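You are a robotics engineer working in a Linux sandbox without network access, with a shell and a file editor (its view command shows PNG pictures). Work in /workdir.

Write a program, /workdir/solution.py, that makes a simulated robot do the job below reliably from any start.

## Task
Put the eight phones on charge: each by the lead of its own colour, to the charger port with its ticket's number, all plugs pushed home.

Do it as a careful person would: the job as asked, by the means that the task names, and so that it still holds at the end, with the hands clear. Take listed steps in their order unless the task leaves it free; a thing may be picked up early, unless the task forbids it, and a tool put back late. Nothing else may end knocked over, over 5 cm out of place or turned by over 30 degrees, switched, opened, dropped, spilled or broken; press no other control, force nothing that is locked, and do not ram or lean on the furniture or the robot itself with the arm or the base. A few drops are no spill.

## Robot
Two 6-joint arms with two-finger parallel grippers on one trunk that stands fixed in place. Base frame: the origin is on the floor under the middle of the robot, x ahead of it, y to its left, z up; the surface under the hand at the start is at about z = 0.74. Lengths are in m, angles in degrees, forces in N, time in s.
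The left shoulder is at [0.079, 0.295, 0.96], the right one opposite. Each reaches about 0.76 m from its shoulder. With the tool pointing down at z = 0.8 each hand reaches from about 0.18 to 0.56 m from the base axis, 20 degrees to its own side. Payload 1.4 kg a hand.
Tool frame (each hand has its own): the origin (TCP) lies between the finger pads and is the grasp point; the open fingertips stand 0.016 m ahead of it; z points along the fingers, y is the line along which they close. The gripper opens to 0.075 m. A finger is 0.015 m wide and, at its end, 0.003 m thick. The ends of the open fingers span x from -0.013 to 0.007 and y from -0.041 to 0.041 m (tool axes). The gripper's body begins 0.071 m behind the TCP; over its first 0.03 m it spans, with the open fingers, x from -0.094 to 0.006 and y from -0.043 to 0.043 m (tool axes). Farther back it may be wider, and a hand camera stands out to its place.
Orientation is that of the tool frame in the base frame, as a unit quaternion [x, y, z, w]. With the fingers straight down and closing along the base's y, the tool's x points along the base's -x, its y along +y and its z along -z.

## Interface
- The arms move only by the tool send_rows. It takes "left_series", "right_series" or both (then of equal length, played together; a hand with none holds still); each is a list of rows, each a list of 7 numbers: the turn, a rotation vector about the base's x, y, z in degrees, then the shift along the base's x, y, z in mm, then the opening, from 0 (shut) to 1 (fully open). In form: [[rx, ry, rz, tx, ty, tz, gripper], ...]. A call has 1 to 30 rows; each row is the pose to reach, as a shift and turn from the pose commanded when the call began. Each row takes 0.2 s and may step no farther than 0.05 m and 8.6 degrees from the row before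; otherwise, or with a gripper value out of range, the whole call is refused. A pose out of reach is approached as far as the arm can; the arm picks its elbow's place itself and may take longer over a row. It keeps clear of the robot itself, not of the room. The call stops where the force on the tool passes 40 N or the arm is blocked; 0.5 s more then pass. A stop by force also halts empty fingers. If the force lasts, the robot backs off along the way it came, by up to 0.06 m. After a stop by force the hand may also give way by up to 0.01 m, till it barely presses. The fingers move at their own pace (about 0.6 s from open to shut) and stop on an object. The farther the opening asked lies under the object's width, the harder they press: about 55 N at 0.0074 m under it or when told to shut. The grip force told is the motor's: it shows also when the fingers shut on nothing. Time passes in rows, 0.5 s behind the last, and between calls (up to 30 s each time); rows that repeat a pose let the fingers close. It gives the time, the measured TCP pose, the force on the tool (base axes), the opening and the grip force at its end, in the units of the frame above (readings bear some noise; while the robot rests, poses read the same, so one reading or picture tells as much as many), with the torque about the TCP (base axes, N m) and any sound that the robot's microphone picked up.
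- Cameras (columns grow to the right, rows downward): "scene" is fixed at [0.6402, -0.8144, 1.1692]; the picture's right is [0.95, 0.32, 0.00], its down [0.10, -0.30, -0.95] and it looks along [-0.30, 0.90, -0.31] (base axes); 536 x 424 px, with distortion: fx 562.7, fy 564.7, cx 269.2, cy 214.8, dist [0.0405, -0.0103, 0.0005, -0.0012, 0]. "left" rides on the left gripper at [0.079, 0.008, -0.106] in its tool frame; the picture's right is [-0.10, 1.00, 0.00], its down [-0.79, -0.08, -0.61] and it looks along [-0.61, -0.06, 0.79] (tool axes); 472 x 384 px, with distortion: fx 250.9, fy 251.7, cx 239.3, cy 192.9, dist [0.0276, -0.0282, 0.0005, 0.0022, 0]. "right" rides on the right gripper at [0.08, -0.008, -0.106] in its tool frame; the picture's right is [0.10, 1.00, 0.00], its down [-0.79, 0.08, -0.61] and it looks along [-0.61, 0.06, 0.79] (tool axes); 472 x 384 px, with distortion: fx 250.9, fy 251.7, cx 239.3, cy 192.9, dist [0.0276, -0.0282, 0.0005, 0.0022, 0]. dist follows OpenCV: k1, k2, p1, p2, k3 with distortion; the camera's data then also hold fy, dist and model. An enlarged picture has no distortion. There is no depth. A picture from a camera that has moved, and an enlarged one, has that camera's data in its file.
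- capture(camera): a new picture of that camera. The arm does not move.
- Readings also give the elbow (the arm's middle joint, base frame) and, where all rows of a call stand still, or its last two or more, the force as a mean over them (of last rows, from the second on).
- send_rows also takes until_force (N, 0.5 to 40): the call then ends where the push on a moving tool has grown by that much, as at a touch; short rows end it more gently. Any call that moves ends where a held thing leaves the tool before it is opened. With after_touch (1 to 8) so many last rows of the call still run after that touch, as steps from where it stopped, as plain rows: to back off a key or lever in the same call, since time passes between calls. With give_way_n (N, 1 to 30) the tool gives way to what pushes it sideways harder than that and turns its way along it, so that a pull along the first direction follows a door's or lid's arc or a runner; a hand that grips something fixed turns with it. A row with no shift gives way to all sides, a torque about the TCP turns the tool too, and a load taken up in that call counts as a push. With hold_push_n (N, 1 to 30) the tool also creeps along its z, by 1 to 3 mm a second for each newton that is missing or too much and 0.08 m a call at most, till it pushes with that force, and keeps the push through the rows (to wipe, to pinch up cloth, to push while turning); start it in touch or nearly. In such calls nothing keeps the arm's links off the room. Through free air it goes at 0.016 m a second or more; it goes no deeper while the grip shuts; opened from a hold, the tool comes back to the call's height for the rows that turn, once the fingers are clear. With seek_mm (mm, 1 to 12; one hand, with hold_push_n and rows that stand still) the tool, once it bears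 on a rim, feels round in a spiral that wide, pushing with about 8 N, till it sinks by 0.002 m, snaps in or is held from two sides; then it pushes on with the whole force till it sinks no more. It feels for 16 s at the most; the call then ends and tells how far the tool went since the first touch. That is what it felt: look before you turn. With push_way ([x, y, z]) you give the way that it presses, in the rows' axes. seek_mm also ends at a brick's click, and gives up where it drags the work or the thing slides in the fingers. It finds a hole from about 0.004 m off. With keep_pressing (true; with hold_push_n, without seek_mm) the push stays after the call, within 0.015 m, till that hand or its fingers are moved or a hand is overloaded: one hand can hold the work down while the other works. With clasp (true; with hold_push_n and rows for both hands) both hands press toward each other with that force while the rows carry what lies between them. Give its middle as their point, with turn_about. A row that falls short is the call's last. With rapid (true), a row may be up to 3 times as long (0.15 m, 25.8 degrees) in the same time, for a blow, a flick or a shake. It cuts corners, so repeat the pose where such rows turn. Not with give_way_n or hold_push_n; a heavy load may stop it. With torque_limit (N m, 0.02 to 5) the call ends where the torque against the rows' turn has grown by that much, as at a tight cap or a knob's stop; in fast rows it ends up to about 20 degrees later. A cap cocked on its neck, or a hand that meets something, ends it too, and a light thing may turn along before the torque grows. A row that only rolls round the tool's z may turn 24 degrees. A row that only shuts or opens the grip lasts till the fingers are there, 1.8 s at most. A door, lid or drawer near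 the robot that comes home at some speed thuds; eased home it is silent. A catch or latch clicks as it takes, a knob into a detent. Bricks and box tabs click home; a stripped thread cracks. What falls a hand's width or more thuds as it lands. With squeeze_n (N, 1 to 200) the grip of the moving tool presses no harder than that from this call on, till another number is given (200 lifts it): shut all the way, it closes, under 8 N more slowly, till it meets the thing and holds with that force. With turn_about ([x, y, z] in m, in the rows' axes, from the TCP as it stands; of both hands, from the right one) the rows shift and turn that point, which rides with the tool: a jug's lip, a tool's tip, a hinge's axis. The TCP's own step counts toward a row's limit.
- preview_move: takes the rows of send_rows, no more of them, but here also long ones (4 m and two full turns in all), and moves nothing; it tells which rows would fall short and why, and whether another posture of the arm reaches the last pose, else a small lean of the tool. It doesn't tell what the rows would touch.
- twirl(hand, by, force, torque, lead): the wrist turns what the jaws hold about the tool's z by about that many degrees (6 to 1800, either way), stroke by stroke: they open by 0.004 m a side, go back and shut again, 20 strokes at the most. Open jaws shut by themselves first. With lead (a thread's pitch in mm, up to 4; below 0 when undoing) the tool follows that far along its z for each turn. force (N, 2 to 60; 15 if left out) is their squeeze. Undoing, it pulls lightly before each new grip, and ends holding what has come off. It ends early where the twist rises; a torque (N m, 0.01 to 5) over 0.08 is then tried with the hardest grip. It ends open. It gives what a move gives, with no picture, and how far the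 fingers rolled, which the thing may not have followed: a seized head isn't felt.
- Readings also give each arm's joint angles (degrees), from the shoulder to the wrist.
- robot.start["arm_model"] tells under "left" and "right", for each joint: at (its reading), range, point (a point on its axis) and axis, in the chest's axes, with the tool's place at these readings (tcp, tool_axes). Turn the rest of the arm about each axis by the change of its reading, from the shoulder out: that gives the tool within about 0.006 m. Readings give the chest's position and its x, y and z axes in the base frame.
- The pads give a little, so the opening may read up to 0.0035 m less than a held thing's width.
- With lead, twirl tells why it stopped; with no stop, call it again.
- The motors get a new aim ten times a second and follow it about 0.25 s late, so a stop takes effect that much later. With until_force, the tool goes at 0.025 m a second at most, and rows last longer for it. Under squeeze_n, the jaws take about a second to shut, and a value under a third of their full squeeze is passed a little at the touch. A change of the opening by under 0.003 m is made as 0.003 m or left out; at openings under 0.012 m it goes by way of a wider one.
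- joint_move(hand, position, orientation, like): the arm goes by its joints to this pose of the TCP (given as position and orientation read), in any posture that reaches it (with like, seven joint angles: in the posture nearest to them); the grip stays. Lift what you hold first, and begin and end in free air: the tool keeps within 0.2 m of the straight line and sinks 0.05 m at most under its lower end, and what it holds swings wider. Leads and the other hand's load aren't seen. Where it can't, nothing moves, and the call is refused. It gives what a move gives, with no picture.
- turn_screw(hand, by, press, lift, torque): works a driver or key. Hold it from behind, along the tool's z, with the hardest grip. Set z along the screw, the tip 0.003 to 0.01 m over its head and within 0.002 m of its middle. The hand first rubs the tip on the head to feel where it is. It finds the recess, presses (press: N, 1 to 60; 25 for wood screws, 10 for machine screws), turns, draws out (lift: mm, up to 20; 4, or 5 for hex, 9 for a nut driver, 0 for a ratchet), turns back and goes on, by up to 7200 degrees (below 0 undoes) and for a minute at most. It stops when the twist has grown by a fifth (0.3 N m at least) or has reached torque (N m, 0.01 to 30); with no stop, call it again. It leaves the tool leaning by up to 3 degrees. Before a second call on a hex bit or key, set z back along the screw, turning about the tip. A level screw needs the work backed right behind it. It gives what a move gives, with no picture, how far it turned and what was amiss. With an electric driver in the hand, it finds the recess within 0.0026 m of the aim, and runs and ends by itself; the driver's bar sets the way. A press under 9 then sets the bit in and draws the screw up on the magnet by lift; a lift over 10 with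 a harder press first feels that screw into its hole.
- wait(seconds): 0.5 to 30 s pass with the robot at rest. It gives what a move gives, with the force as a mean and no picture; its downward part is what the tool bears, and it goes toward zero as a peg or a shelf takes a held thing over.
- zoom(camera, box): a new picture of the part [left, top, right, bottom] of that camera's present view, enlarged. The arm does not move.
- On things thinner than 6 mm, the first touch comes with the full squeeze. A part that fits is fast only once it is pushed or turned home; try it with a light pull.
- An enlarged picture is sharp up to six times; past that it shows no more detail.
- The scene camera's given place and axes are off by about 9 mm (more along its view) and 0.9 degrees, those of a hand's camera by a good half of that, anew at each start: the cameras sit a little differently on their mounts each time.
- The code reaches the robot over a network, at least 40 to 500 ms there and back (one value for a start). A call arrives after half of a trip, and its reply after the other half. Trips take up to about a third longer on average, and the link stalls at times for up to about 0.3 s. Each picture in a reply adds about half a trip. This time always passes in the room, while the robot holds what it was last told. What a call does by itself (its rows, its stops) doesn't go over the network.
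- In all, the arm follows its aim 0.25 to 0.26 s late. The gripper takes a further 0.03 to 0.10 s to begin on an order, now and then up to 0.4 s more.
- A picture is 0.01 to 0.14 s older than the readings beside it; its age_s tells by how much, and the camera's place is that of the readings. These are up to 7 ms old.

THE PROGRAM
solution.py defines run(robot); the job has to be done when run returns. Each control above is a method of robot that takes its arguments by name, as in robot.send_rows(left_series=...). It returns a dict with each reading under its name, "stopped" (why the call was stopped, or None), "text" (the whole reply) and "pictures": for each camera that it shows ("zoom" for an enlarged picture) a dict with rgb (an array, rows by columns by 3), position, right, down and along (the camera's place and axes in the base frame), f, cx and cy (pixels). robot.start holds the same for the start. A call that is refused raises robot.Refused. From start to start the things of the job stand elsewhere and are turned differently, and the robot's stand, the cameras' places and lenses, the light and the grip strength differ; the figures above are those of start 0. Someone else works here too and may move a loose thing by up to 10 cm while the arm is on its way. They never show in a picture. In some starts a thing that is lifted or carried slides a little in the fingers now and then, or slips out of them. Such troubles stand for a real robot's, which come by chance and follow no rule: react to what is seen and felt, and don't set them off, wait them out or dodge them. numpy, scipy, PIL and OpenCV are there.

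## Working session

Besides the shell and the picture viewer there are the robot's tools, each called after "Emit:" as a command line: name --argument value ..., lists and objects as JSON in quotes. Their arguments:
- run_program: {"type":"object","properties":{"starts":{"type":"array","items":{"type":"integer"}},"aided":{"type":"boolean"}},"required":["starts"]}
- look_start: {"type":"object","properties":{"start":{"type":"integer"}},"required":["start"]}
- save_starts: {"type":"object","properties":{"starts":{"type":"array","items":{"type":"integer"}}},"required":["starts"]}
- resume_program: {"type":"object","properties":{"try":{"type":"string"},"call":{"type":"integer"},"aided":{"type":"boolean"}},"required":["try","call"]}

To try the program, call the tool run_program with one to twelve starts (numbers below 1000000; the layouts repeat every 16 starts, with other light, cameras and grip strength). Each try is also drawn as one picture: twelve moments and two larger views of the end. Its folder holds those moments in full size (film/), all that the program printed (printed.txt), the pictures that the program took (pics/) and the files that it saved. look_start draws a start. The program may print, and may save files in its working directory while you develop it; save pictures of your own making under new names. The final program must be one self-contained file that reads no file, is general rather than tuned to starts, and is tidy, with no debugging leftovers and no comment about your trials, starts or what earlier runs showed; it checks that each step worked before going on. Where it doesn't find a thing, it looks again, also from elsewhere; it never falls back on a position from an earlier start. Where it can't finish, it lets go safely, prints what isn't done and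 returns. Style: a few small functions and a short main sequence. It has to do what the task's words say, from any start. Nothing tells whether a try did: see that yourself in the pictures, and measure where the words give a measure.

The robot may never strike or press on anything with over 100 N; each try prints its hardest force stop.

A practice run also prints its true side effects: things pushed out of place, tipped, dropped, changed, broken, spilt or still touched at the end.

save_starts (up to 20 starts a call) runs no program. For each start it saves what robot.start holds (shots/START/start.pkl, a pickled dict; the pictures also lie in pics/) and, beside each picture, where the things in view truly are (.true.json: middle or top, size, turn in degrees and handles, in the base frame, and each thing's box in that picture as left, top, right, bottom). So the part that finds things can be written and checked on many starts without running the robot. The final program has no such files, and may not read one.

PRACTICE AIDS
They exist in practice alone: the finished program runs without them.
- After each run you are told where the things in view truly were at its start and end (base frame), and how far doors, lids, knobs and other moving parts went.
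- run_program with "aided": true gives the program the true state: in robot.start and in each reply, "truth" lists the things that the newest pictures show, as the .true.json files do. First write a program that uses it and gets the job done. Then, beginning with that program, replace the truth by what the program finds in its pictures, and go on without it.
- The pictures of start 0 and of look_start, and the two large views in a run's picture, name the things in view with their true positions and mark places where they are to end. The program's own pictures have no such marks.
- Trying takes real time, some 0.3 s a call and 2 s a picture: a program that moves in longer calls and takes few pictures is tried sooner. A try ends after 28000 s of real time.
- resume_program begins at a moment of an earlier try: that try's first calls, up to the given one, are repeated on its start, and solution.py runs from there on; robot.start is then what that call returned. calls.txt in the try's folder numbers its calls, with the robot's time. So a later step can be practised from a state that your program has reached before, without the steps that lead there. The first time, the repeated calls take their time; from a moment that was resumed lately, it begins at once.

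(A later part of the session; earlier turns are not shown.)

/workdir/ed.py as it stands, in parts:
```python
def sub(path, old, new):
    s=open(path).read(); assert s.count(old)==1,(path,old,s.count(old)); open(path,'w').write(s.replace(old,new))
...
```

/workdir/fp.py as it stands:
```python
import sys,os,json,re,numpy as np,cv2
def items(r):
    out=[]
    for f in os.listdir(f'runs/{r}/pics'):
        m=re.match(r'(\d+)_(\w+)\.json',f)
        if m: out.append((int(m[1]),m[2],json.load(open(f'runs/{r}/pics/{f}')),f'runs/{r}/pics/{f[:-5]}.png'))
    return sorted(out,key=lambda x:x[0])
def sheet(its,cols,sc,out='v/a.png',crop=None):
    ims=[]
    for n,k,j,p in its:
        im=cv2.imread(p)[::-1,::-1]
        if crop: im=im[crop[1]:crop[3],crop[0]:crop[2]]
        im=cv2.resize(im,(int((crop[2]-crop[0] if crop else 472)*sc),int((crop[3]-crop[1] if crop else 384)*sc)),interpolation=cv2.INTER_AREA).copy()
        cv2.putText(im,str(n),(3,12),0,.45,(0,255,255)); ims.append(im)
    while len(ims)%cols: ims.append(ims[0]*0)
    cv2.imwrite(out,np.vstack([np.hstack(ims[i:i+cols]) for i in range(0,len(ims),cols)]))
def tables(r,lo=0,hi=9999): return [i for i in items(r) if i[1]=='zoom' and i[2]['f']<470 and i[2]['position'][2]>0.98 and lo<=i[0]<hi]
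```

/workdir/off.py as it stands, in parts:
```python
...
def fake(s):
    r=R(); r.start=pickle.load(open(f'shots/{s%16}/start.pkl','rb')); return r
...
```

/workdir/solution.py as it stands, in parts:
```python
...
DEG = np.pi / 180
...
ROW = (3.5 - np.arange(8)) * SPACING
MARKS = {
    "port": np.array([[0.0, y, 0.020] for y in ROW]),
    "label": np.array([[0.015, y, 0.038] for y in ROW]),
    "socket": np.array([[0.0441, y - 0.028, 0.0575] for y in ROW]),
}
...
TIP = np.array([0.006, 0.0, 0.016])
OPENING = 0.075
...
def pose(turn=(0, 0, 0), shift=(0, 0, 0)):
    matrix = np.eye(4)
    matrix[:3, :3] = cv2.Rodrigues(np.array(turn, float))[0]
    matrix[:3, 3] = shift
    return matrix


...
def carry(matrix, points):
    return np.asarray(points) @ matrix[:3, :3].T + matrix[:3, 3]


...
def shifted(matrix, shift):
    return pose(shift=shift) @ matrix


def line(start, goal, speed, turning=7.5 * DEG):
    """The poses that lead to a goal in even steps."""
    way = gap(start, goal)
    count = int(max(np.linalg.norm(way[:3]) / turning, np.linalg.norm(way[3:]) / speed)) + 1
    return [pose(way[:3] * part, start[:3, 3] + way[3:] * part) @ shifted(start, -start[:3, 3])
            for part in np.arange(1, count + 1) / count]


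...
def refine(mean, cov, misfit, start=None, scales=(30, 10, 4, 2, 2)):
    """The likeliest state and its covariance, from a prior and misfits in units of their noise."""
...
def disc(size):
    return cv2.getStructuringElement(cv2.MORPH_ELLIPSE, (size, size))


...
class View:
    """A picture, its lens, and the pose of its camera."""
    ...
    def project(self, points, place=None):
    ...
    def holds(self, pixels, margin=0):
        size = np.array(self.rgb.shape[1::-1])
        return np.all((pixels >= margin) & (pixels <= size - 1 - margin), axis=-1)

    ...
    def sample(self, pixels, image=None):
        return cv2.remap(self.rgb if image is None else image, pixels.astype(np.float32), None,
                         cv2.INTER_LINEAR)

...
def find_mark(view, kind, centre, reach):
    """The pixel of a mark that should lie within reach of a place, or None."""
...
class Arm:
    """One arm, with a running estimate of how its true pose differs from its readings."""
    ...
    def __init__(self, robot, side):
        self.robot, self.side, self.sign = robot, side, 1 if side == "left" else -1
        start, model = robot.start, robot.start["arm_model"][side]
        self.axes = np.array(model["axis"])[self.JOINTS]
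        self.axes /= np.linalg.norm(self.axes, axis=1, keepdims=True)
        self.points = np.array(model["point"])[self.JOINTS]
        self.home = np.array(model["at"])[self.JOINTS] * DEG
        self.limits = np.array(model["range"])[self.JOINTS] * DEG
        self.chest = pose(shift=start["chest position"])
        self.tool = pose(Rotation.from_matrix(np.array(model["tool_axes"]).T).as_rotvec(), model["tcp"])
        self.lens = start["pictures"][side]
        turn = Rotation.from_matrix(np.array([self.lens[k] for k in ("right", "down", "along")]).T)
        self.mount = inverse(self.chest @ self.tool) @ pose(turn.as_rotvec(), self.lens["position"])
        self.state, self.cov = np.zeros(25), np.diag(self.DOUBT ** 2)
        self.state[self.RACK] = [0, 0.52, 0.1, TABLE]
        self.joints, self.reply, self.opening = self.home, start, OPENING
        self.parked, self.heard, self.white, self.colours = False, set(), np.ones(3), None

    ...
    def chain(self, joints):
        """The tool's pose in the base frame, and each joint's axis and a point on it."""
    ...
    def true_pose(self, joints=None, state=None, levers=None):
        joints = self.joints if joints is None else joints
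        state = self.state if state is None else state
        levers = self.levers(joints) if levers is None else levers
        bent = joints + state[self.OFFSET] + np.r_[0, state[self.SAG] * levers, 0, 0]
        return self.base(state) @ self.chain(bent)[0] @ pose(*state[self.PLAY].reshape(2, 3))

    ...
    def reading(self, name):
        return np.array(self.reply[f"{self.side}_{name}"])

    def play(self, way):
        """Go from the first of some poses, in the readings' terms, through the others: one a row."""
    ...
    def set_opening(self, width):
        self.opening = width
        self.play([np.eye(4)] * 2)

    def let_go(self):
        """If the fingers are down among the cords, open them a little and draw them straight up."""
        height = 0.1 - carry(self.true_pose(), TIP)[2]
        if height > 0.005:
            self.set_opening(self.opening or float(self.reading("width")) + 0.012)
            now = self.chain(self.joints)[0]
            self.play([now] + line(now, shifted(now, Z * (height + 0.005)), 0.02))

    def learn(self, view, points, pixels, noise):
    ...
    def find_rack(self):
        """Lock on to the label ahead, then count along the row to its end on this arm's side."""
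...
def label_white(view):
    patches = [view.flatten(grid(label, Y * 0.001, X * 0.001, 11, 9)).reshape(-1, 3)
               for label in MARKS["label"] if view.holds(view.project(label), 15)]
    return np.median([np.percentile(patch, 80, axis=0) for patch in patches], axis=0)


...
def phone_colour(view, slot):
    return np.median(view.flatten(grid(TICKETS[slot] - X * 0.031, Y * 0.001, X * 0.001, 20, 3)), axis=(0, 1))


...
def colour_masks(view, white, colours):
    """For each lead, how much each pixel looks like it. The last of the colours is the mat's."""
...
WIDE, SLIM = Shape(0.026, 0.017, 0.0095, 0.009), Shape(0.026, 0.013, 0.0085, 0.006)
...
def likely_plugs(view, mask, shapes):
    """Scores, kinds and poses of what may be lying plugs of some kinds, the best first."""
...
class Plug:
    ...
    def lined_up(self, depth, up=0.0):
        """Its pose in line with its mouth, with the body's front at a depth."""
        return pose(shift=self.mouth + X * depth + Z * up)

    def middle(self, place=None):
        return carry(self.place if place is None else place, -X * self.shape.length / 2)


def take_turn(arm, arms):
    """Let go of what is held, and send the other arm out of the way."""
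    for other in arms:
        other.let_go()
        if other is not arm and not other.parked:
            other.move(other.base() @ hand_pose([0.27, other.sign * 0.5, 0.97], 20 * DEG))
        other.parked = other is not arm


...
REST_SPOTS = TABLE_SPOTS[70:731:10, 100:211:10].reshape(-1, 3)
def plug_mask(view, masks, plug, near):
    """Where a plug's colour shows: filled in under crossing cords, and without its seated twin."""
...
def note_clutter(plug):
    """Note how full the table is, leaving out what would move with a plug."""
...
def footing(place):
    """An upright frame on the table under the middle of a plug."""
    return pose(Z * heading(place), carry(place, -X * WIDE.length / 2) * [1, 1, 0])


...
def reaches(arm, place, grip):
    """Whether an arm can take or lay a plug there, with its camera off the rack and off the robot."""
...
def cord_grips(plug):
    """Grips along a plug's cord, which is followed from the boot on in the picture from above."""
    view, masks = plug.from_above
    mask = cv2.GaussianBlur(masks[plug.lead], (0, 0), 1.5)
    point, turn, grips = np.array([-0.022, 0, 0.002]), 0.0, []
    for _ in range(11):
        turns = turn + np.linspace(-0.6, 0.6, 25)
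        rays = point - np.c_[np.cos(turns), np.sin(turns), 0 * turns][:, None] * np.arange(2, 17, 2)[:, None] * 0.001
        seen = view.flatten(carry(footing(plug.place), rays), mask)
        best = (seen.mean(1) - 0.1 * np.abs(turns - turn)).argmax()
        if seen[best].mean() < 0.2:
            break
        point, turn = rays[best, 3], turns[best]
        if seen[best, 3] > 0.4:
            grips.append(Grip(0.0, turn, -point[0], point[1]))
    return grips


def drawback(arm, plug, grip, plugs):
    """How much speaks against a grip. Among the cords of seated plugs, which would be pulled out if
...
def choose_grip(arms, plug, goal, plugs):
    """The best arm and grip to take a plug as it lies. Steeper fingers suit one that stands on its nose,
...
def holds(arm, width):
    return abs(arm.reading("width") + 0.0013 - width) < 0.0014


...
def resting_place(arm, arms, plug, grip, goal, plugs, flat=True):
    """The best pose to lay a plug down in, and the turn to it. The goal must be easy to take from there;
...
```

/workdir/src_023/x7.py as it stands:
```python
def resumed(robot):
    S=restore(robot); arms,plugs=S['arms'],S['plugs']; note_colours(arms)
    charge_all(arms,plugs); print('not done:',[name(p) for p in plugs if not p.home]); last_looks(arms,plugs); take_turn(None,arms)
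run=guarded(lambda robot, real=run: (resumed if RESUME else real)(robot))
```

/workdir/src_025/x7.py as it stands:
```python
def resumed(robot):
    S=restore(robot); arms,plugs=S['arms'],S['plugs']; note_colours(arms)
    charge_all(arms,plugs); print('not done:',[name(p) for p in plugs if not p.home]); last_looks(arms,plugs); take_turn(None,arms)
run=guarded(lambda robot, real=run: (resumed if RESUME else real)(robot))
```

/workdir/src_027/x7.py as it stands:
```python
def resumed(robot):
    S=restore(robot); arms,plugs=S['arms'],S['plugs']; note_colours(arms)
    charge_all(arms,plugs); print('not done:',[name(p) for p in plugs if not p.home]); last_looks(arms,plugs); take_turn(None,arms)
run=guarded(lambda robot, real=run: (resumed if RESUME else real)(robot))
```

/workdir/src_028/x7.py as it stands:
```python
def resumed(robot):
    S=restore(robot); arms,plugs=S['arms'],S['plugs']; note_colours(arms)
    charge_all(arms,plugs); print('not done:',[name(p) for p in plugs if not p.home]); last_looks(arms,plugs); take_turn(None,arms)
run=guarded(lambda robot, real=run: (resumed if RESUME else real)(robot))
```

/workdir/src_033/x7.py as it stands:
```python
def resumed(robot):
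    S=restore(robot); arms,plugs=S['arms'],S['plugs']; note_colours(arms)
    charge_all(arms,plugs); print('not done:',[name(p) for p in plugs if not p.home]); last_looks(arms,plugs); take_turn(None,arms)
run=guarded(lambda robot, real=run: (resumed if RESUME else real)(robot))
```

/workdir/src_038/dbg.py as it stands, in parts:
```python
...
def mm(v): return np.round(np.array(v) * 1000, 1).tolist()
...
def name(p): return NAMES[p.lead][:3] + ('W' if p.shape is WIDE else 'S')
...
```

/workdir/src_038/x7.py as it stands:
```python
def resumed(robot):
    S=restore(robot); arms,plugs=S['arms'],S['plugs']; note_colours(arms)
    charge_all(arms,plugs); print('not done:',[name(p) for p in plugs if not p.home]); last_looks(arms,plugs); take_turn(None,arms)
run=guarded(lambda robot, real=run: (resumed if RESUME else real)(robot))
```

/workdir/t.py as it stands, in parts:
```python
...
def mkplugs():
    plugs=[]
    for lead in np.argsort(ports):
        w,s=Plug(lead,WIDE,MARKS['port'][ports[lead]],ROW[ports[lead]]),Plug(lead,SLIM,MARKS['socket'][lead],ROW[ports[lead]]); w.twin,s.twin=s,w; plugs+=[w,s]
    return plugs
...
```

View /workdir/v/a.png

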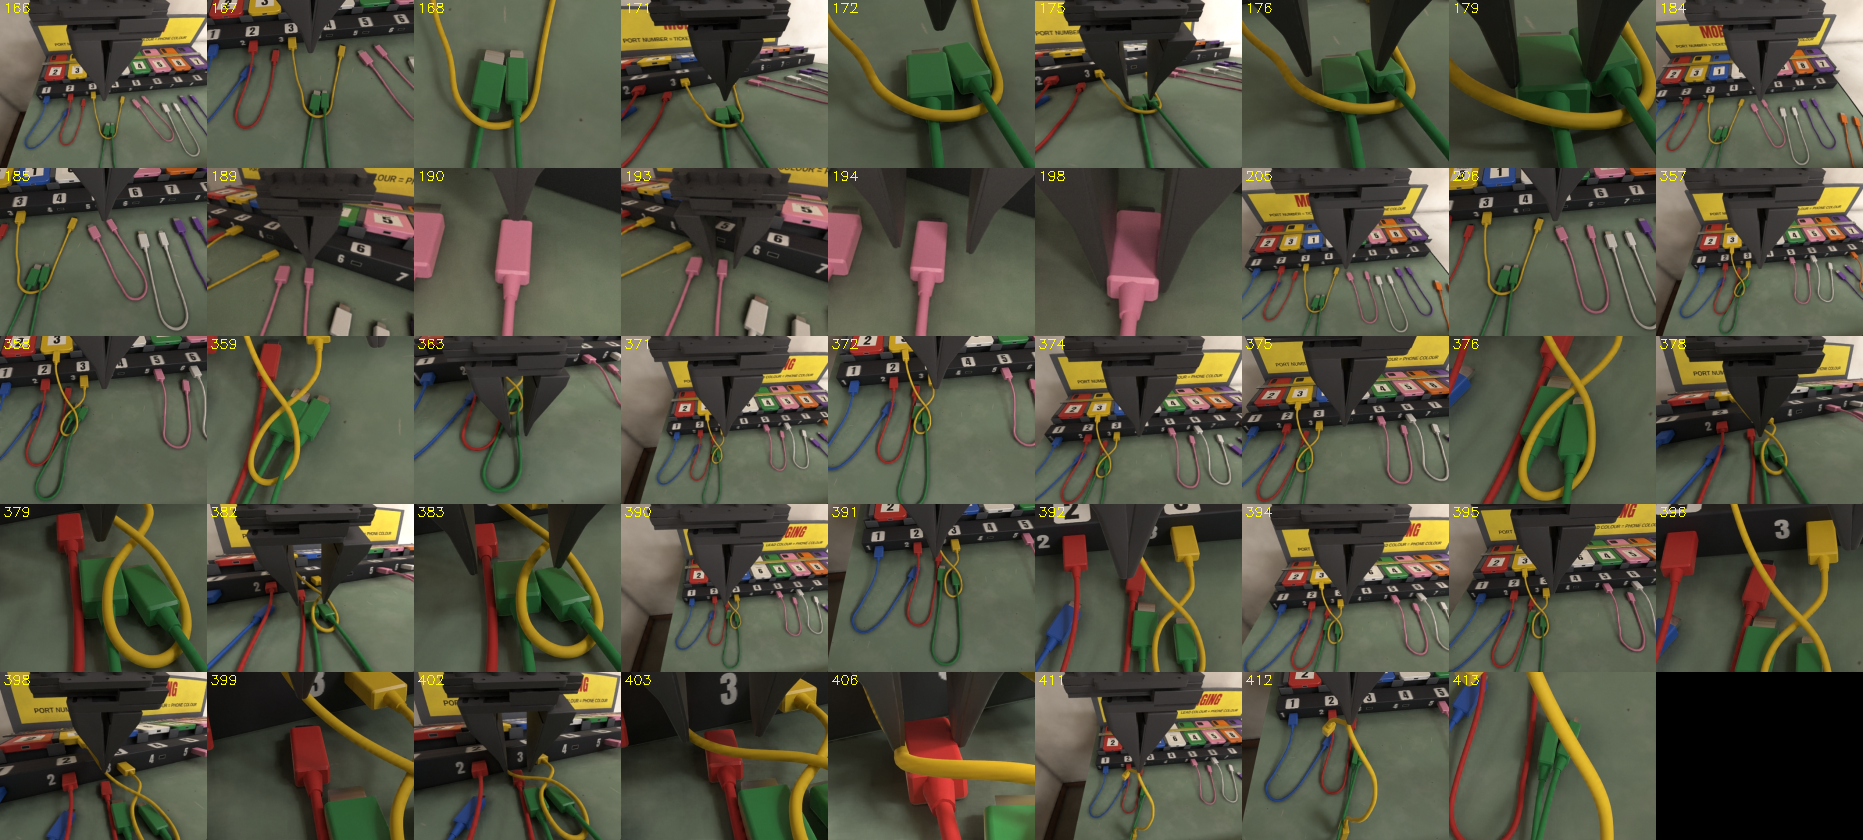

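View /workdir/v/b.png

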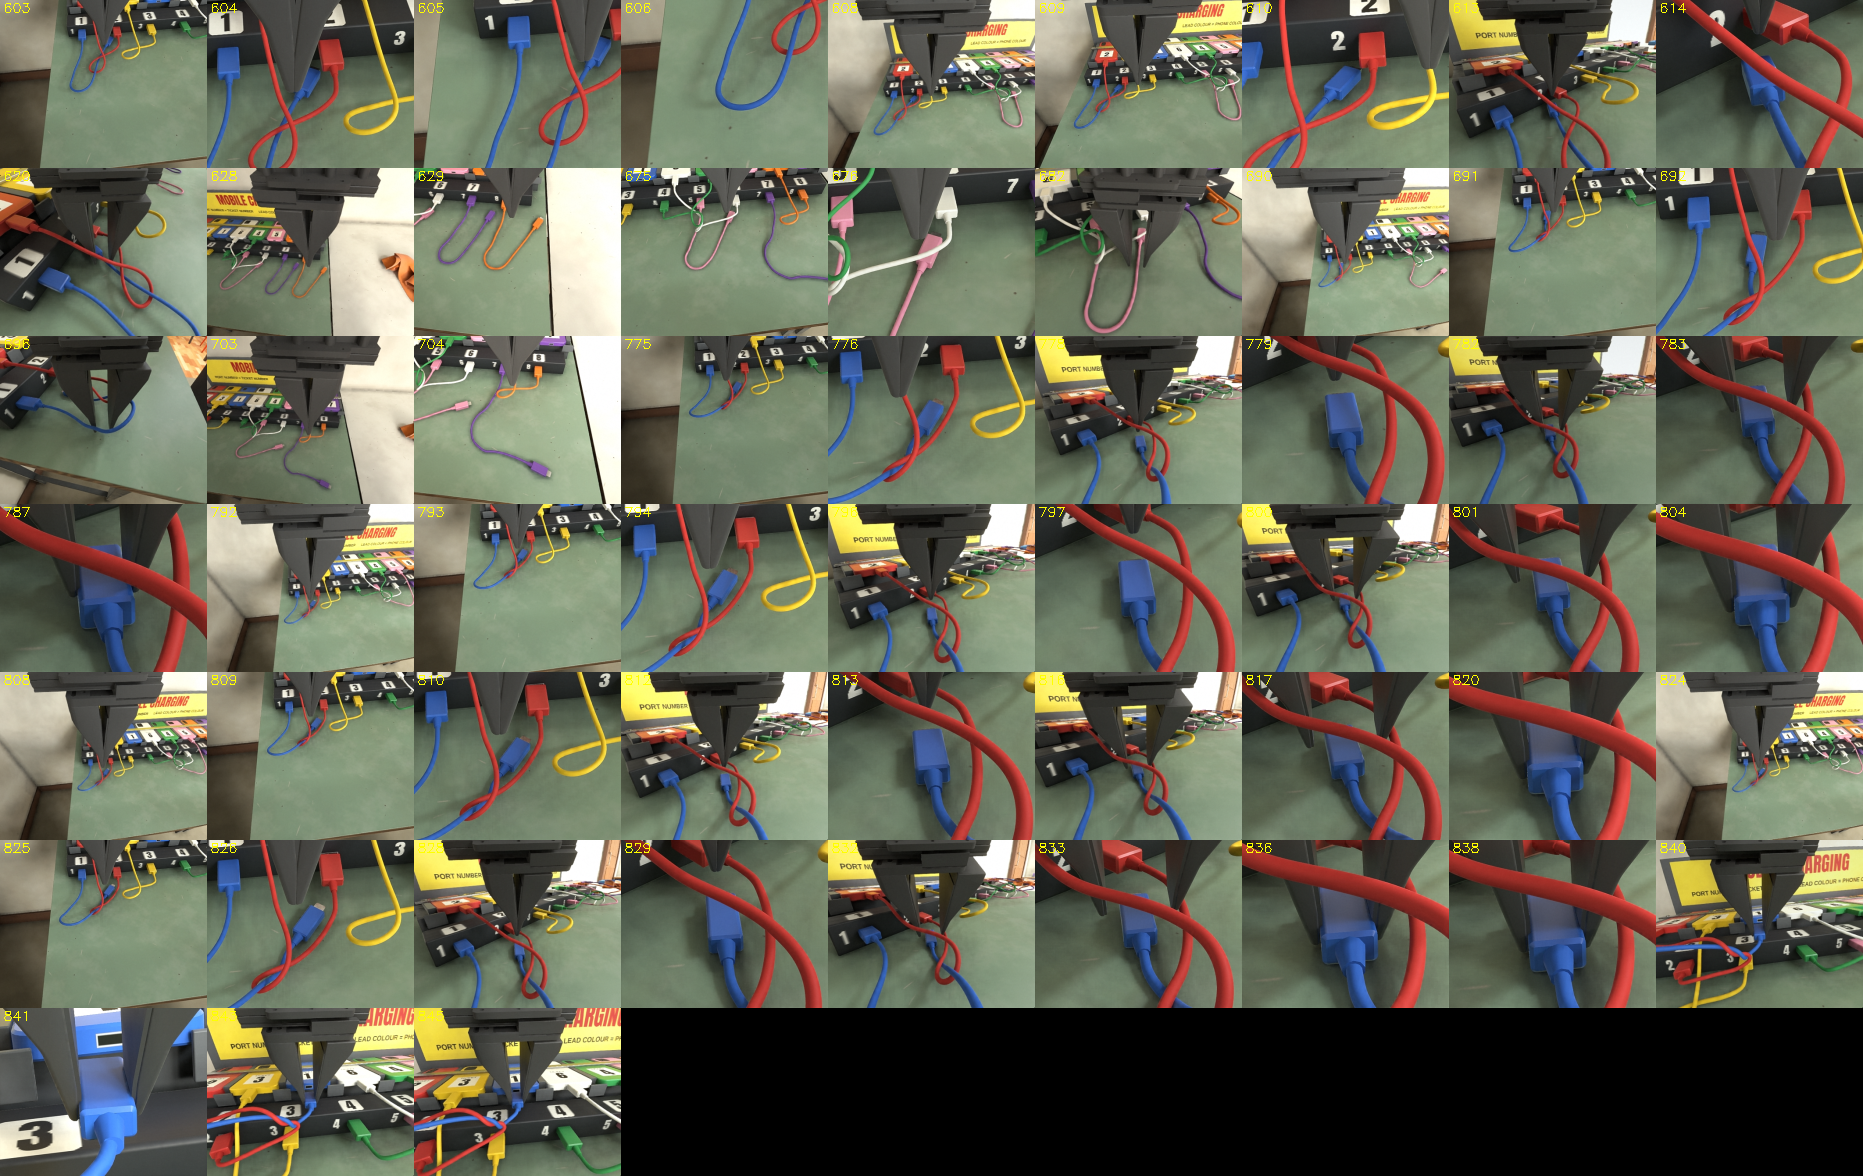

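```bash
cd /workdir; python3 - <<'F'
from fp import *
import time
a=[i for i in items('038_start222') if i[1]=='zoom' and 1050<=i[0]<=1270 or i[1]=='zoom' and 1500<=i[0]]
a=[i for i in a if i[2]['f']<1300]
print(len(a)); sheet(a[::max(1,len(a)//54)][:63],9,0.44)
for s in range(216,224):
    d=f'runs/038_start{s}/pics'; t=[os.path.getmtime(d+'/'+f) for f in os.listdir(d)]
    print(s,time.strftime('%H:%M',time.gmtime(min(t))),time.strftime('%H:%M',time.gmtime(max(t))))
F
nproc
```

```text
135
216 00:00 00:00
217 00:00 00:00
218 00:00 00:00
219 00:00 00:00
220 00:00 00:00
221 00:00 00:00
222 00:00 00:00
223 00:00 00:00
2
```

View /workdir/v/a.png

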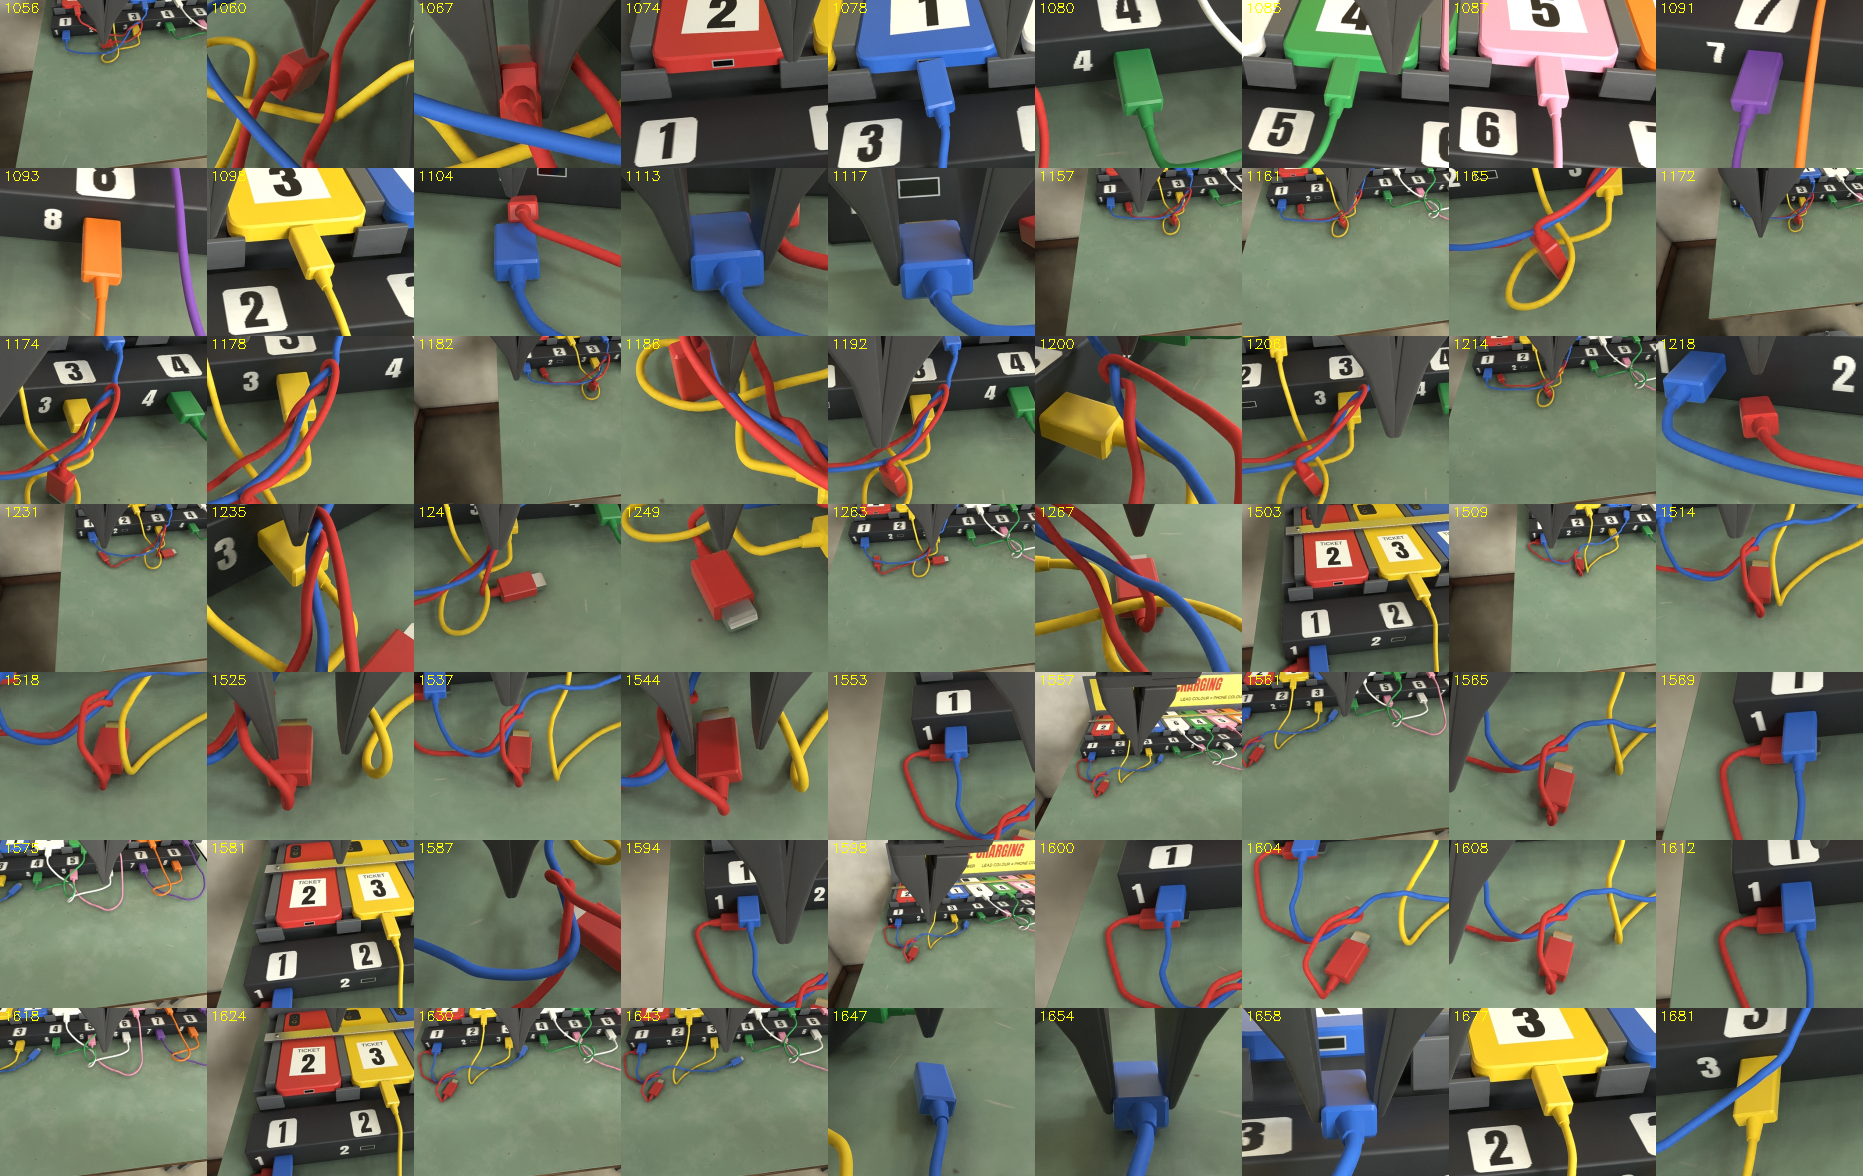

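```bash
cd /workdir && cat > e2.py <<'F'
from ed import *
sub(A,'''    def let_go(self):
        """If the fingers are down among the cords, open them a little and draw them straight up."""
        height = 0.1 - carry(self.true_pose(), TIP)[2]
        if height > 0.005:
            self.set_opening(self.opening or float(self.reading("width")) + 0.012)
            now = self.chain(self.joints)[0]
            self.play([now] + line(now, shifted(now, Z * (height + 0.005)), 0.02))
''','''    def shift(self, *shifts):
        """Go in straight lines through places that are given from the present one."""
        way = [self.chain(self.joints)[0]]
        for shift in shifts:
            way += line(way[-1], shifted(way[0], shift), 0.02)
        self.play(way)

    def let_go(self):
        """If the fingers are down among the cords, open them a little and draw them straight up.

        There they shut, to feel whether a cord has come up between them. If so, they drop it."""
        height = 0.1 - carry(self.true_pose(), TIP)[2]
        if height > 0.005:
            self.set_opening(self.opening or float(self.reading("width")) + 0.012)
            self.shift(Z * (height + 0.005))
            for way in (X * -0.04, Y * 0.03, Y * -0.03):
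                self.set_opening(0)
                if self.reading("width") < 0.0008:
                    return
                self.set_opening(0.04)
                self.shift(way, way + Z * 0.03, Z * 0.015)
''')
sub(C,'''        take_turn(arm, arms)
        arm.find_rack()
''','''        take_turn(arm, arms)
        arm.opening = OPENING
        arm.find_rack()
''')
sub(C,'''    """Grips along a plug's cord, which is followed from the boot on in the picture from above."""
    view, masks = plug.from_above
    mask = cv2.GaussianBlur(masks[plug.lead], (0, 0), 1.5)
''','''    """Grips along a plug's cord, which is followed from the boot on in the picture from above, also under other cords."""
    view, masks = plug.from_above
    mask = cv2.GaussianBlur(np.maximum(masks[plug.lead], 0.3 * cv2.dilate(masks.max(0), disc(3))), (0, 0), 1.5)
''')
F
./mk.sh src/x7.py; cp solution.py old_sol.py; python3 e2.py; ./mk.sh src/x7.py
cat > t22.py <<'F'
from off import *
from t import mkplugs
import off, old_sol, fp
def view_of(it,place):
    j=dict(it[2]); j['rgb']=cv2.imread(it[3])[...,::-1]; return View(j,place)
def located(it,rack):
    j=it[2]; P=np.eye(4); P[:3,:3]=np.array([j[k] for k in('right','down','along')]).T; P[:3,3]=j['position']; P=shifted(P,-rack)
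    best=None
    v=view_of(it,P)
    for reach,kinds in [(0.035,['label']),(0.02,['label']),(0.012,['label']),(0.005,MARKS),(0.002,MARKS)]:
        f=[(p,find_mark(v,k,p,reach)) for k in kinds for p in MARKS[k]]; f=[x for x in f if x[1] is not None]
        if f:
            pts,px=map(np.array,zip(*f))
            s,_=refine(np.zeros(6),np.diag(np.r_[[3*DEG]*3,[0.008]*3]**2),lambda s:(v.project(pts,P@pose(s[:3],s[3:]))-px).ravel()/0.3)
            v.place=P@pose(s[:3],s[3:])
    return v,len(f)
ims=[]
for r,rack,cases in (('038_start222',[0.517,0.089,0.74],[(603,2,SLIM),(609,2,SLIM),(691,2,SLIM),(775,2,SLIM),(793,2,SLIM),(825,2,SLIM)]),('038_start223',[0.467,0.089,0.74],[(167,4,WIDE),(358,4,WIDE),(375,4,WIDE),(395,0,SLIM),(391,4,WIDE),(391,4,SLIM)])):
    rack=np.array(rack); its=fp.items(r); caps=[i for i in its if i[1] in('left','right')]
    good=[c for c in caps if c[0]<45 and c[1]=='left' and c[0]>15]
    v,n=located(good[0],rack); W=label_white(v)
    v2=[located(c,rack)[0] for c in caps if 15<c[0]<44]
    C=[]
    for slot in range(8):
        vv=min(v2,key=lambda v:abs(v.place[1,3]-ROW[slot])); C.append(phone_colour(vv,slot)/label_white(vv))
    rb=fake(215 if '223' in r else 94); arms=[Arm(rb,s) for s in('left','right')]
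    for a in arms: a.state[a.RACK]=[0,*rack]
    for n,lead,shape in cases:
        cap=[c for c in caps if c[0]<n][-1]; v,k=located(cap,rack); vs=view_of([i for i in its if i[0]==n][0],v.place)
        mat=vs.project(REST_SPOTS[None]); CC=np.vstack(C+[np.median(vs.sample(mat)[vs.holds(mat,1)],axis=0)/W])
        ms=colour_masks(vs,W,CC); plugs=mkplugs()
        cur=[q for q in plugs if q.lead==lead and q.shape is shape][0]
        loose=['bluS','pinS','purS','oraS'] if '222' in r else ['greW','greS','redS','bluS','whiS','pinS']+['yelS']*(n<200)
        for q in plugs:
            q.home=name(q) not in loose
            if q.home: q.place=q.lined_up(0)
        f=[f for f in likely_plugs(vs,plug_mask(vs,ms,cur,cur.middle()),[e.shape for e in(cur,cur.twin) if e.loose]) if f[1] is shape]
        if not f: print(n,'none'); continue
        cur.place=f[0][2]; cur.from_above=(vs,ms); note_clutter(cur); cur.misses=1
        im=np.ascontiguousarray(vs.rgb[...,::-1].astype(np.uint8)); im=cv2.resize(im,None,fx=2,fy=2)
        P=lambda p:tuple(int(x) for x in vs.project(p)*2)
        for G,col,rad in((old_sol.cord_grips(cur),(255,255,255),7),(cord_grips(cur),(0,0,0),3)):
            for g in G: cv2.circle(im,P(carry(footing(cur.place),[-g.behind,g.aside,0.002])),rad,col,1)
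        a,g=choose_grip(arms,cur,cur,plugs); cv2.circle(im,P(carry(footing(cur.place),[-g.behind,g.aside,0.002])),11,(255,0,255),2)
        rp=resting_place(a,arms,cur,g,cur,plugs)
        if rp: cv2.arrowedLine(im,P(cur.middle()),P(cur.middle(rp[0])),(255,255,0),1)
        print(n,k,round(f[0][0],2),mm(cur.middle()),[(round(g.behind*1000),reaches(a,cur.place,g),round(float(drawback(a,cur,g,plugs)),2)) for g in cord_grips(cur)],'->',round(g.behind*1000), rp and mm(cur.middle(rp[0])))
        c=np.array(P(carry(cur.place,-X*0.06))); c=np.clip(c,[200,200],[744,568]); im=im[c[1]-200:c[1]+200,c[0]-200:c[0]+200][::-1,::-1].copy()
        cv2.putText(im,str(n),(3,12),0,.45,(0,255,255)); ims.append(im)
while len(ims)%4: ims.append(ims[0]*0)
cv2.imwrite('v/a.png',np.vstack([np.hstack(ims[i:i+4]) for i in range(0,len(ims),4)]))
F
ls shots | tr '\n' ' '; python3 t22.py
```

```text
0 1 10 11 12 13 14 15 2 215 3 4 5 6 7 8 9 603 7 0.64 [-26.0, 225.4, 4.2] [(30, True, 0.74), (38, True, 0.89), (54, True, 0.89), (62, True, 0.87), (69, True, 0.91), (77, True, 0.85), (85, True, 0.82), (93, True, 0.88), (101, True, 0.87), (109, True, 0.66)] -> 109 [-120.0, 220.0, 4.2]
609 10 0.77 [-24.0, 226.1, 4.2] [(30, True, 0.73), (54, True, 0.87), (61, True, 0.78), (69, True, 0.86), (77, True, 0.94), (84, True, 0.96), (92, True, 0.97), (100, True, 0.84), (108, True, 0.61)] -> 108 [-120.0, 220.0, 4.2]
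691 8 0.76 [-42.0, 243.2, 4.2] [(30, True, 0.65), (37, True, 0.77), (53, True, 0.88), (60, True, 0.86), (67, True, 0.83), (73, True, 0.72), (79, True, 0.55), (85, True, 0.36), (90, True, 0.27), (94, True, 0.27)] -> 90 [-70.0, 300.0, 4.2]
775 6 0.62 [-55.0, 229.8, 4.2] [(30, True, 0.9), (53, True, 0.91), (60, True, 0.85), (67, True, 0.68), (74, True, 0.51), (80, True, 0.33), (86, True, 0.27), (91, True, 0.27), (95, True, 0.27)] -> 86 [-130.0, 210.0, 4.2]
793 6 0.68 [-52.0, 230.1, 4.2] [(53, True, 0.89), (61, True, 0.87), (68, True, 0.84), (76, True, 0.7), (83, True, 0.53), (89, True, 0.35), (95, True, 0.28), (100, True, 0.28)] -> 95 [-130.0, 210.0, 4.2]
825 6 0.75 [-54.0, 229.6, 4.2] [(38, True, 0.92), (54, True, 0.88), (62, True, 0.86), (70, True, 0.88), (77, True, 0.77), (85, True, 0.57), (92, True, 0.38), (99, True, 0.28), (105, True, 0.28)] -> 99 [-140.0, 230.0, 4.2]
167 8 0.71 [-133.0, 73.4, 4.8] [(30, True, 0.37), (38, True, 0.23), (46, True, 0.23), (54, True, 0.23), (62, np.False_, 0.24), (70, np.False_, 0.25), (78, np.False_, 0.26), (85, np.False_, 0.27), (93, np.False_, 0.27)] -> 38 [-140.0, 80.0, 4.8]
358 7 0.72 [-77.0, 132.8, 4.8] [(30, True, 0.87), (38, True, 0.85), (46, True, 0.88), (54, True, 0.88), (61, True, 0.69), (69, True, 0.5), (77, True, 0.33), (84, True, 0.26), (92, True, 0.27), (99, True, 0.28), (106, True, 0.29)] -> 84 [-100.0, 110.0, 4.8]
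375 none
395 12 0.73 [-29.0, 162.2, 4.2] [(30, True, 0.58), (38, True, 0.57), (46, True, 0.59), (54, True, 0.56), (62, True, 0.59), (70, True, 0.59), (78, True, 0.4), (86, True, 0.3), (94, True, 0.28), (101, True, 0.28), (109, True, 0.29)] -> 94 [-90.0, 200.0, 4.2]
391 9 0.79 [-73.0, 161.2, 4.8] [(30, True, 0.65), (38, True, 0.63), (46, True, 0.59), (54, True, 0.49), (62, True, 0.39), (70, True, 0.29), (78, True, 0.29), (86, True, 0.27), (94, True, 0.27), (102, True, 0.28), (110, True, 0.29)] -> 86 [-90.0, 190.0, 4.8]
391 9 0.9 [-84.0, 135.2, 4.2] [(30, True, 0.86), (38, True, 0.85), (46, True, 0.68), (54, True, 0.51), (62, True, 0.35), (70, True, 0.25), (78, True, 0.26), (85, True, 0.27), (93, True, 0.27), (101, True, 0.28), (109, True, 0.29)] -> 70 [-110.0, 90.0, 4.2]
```

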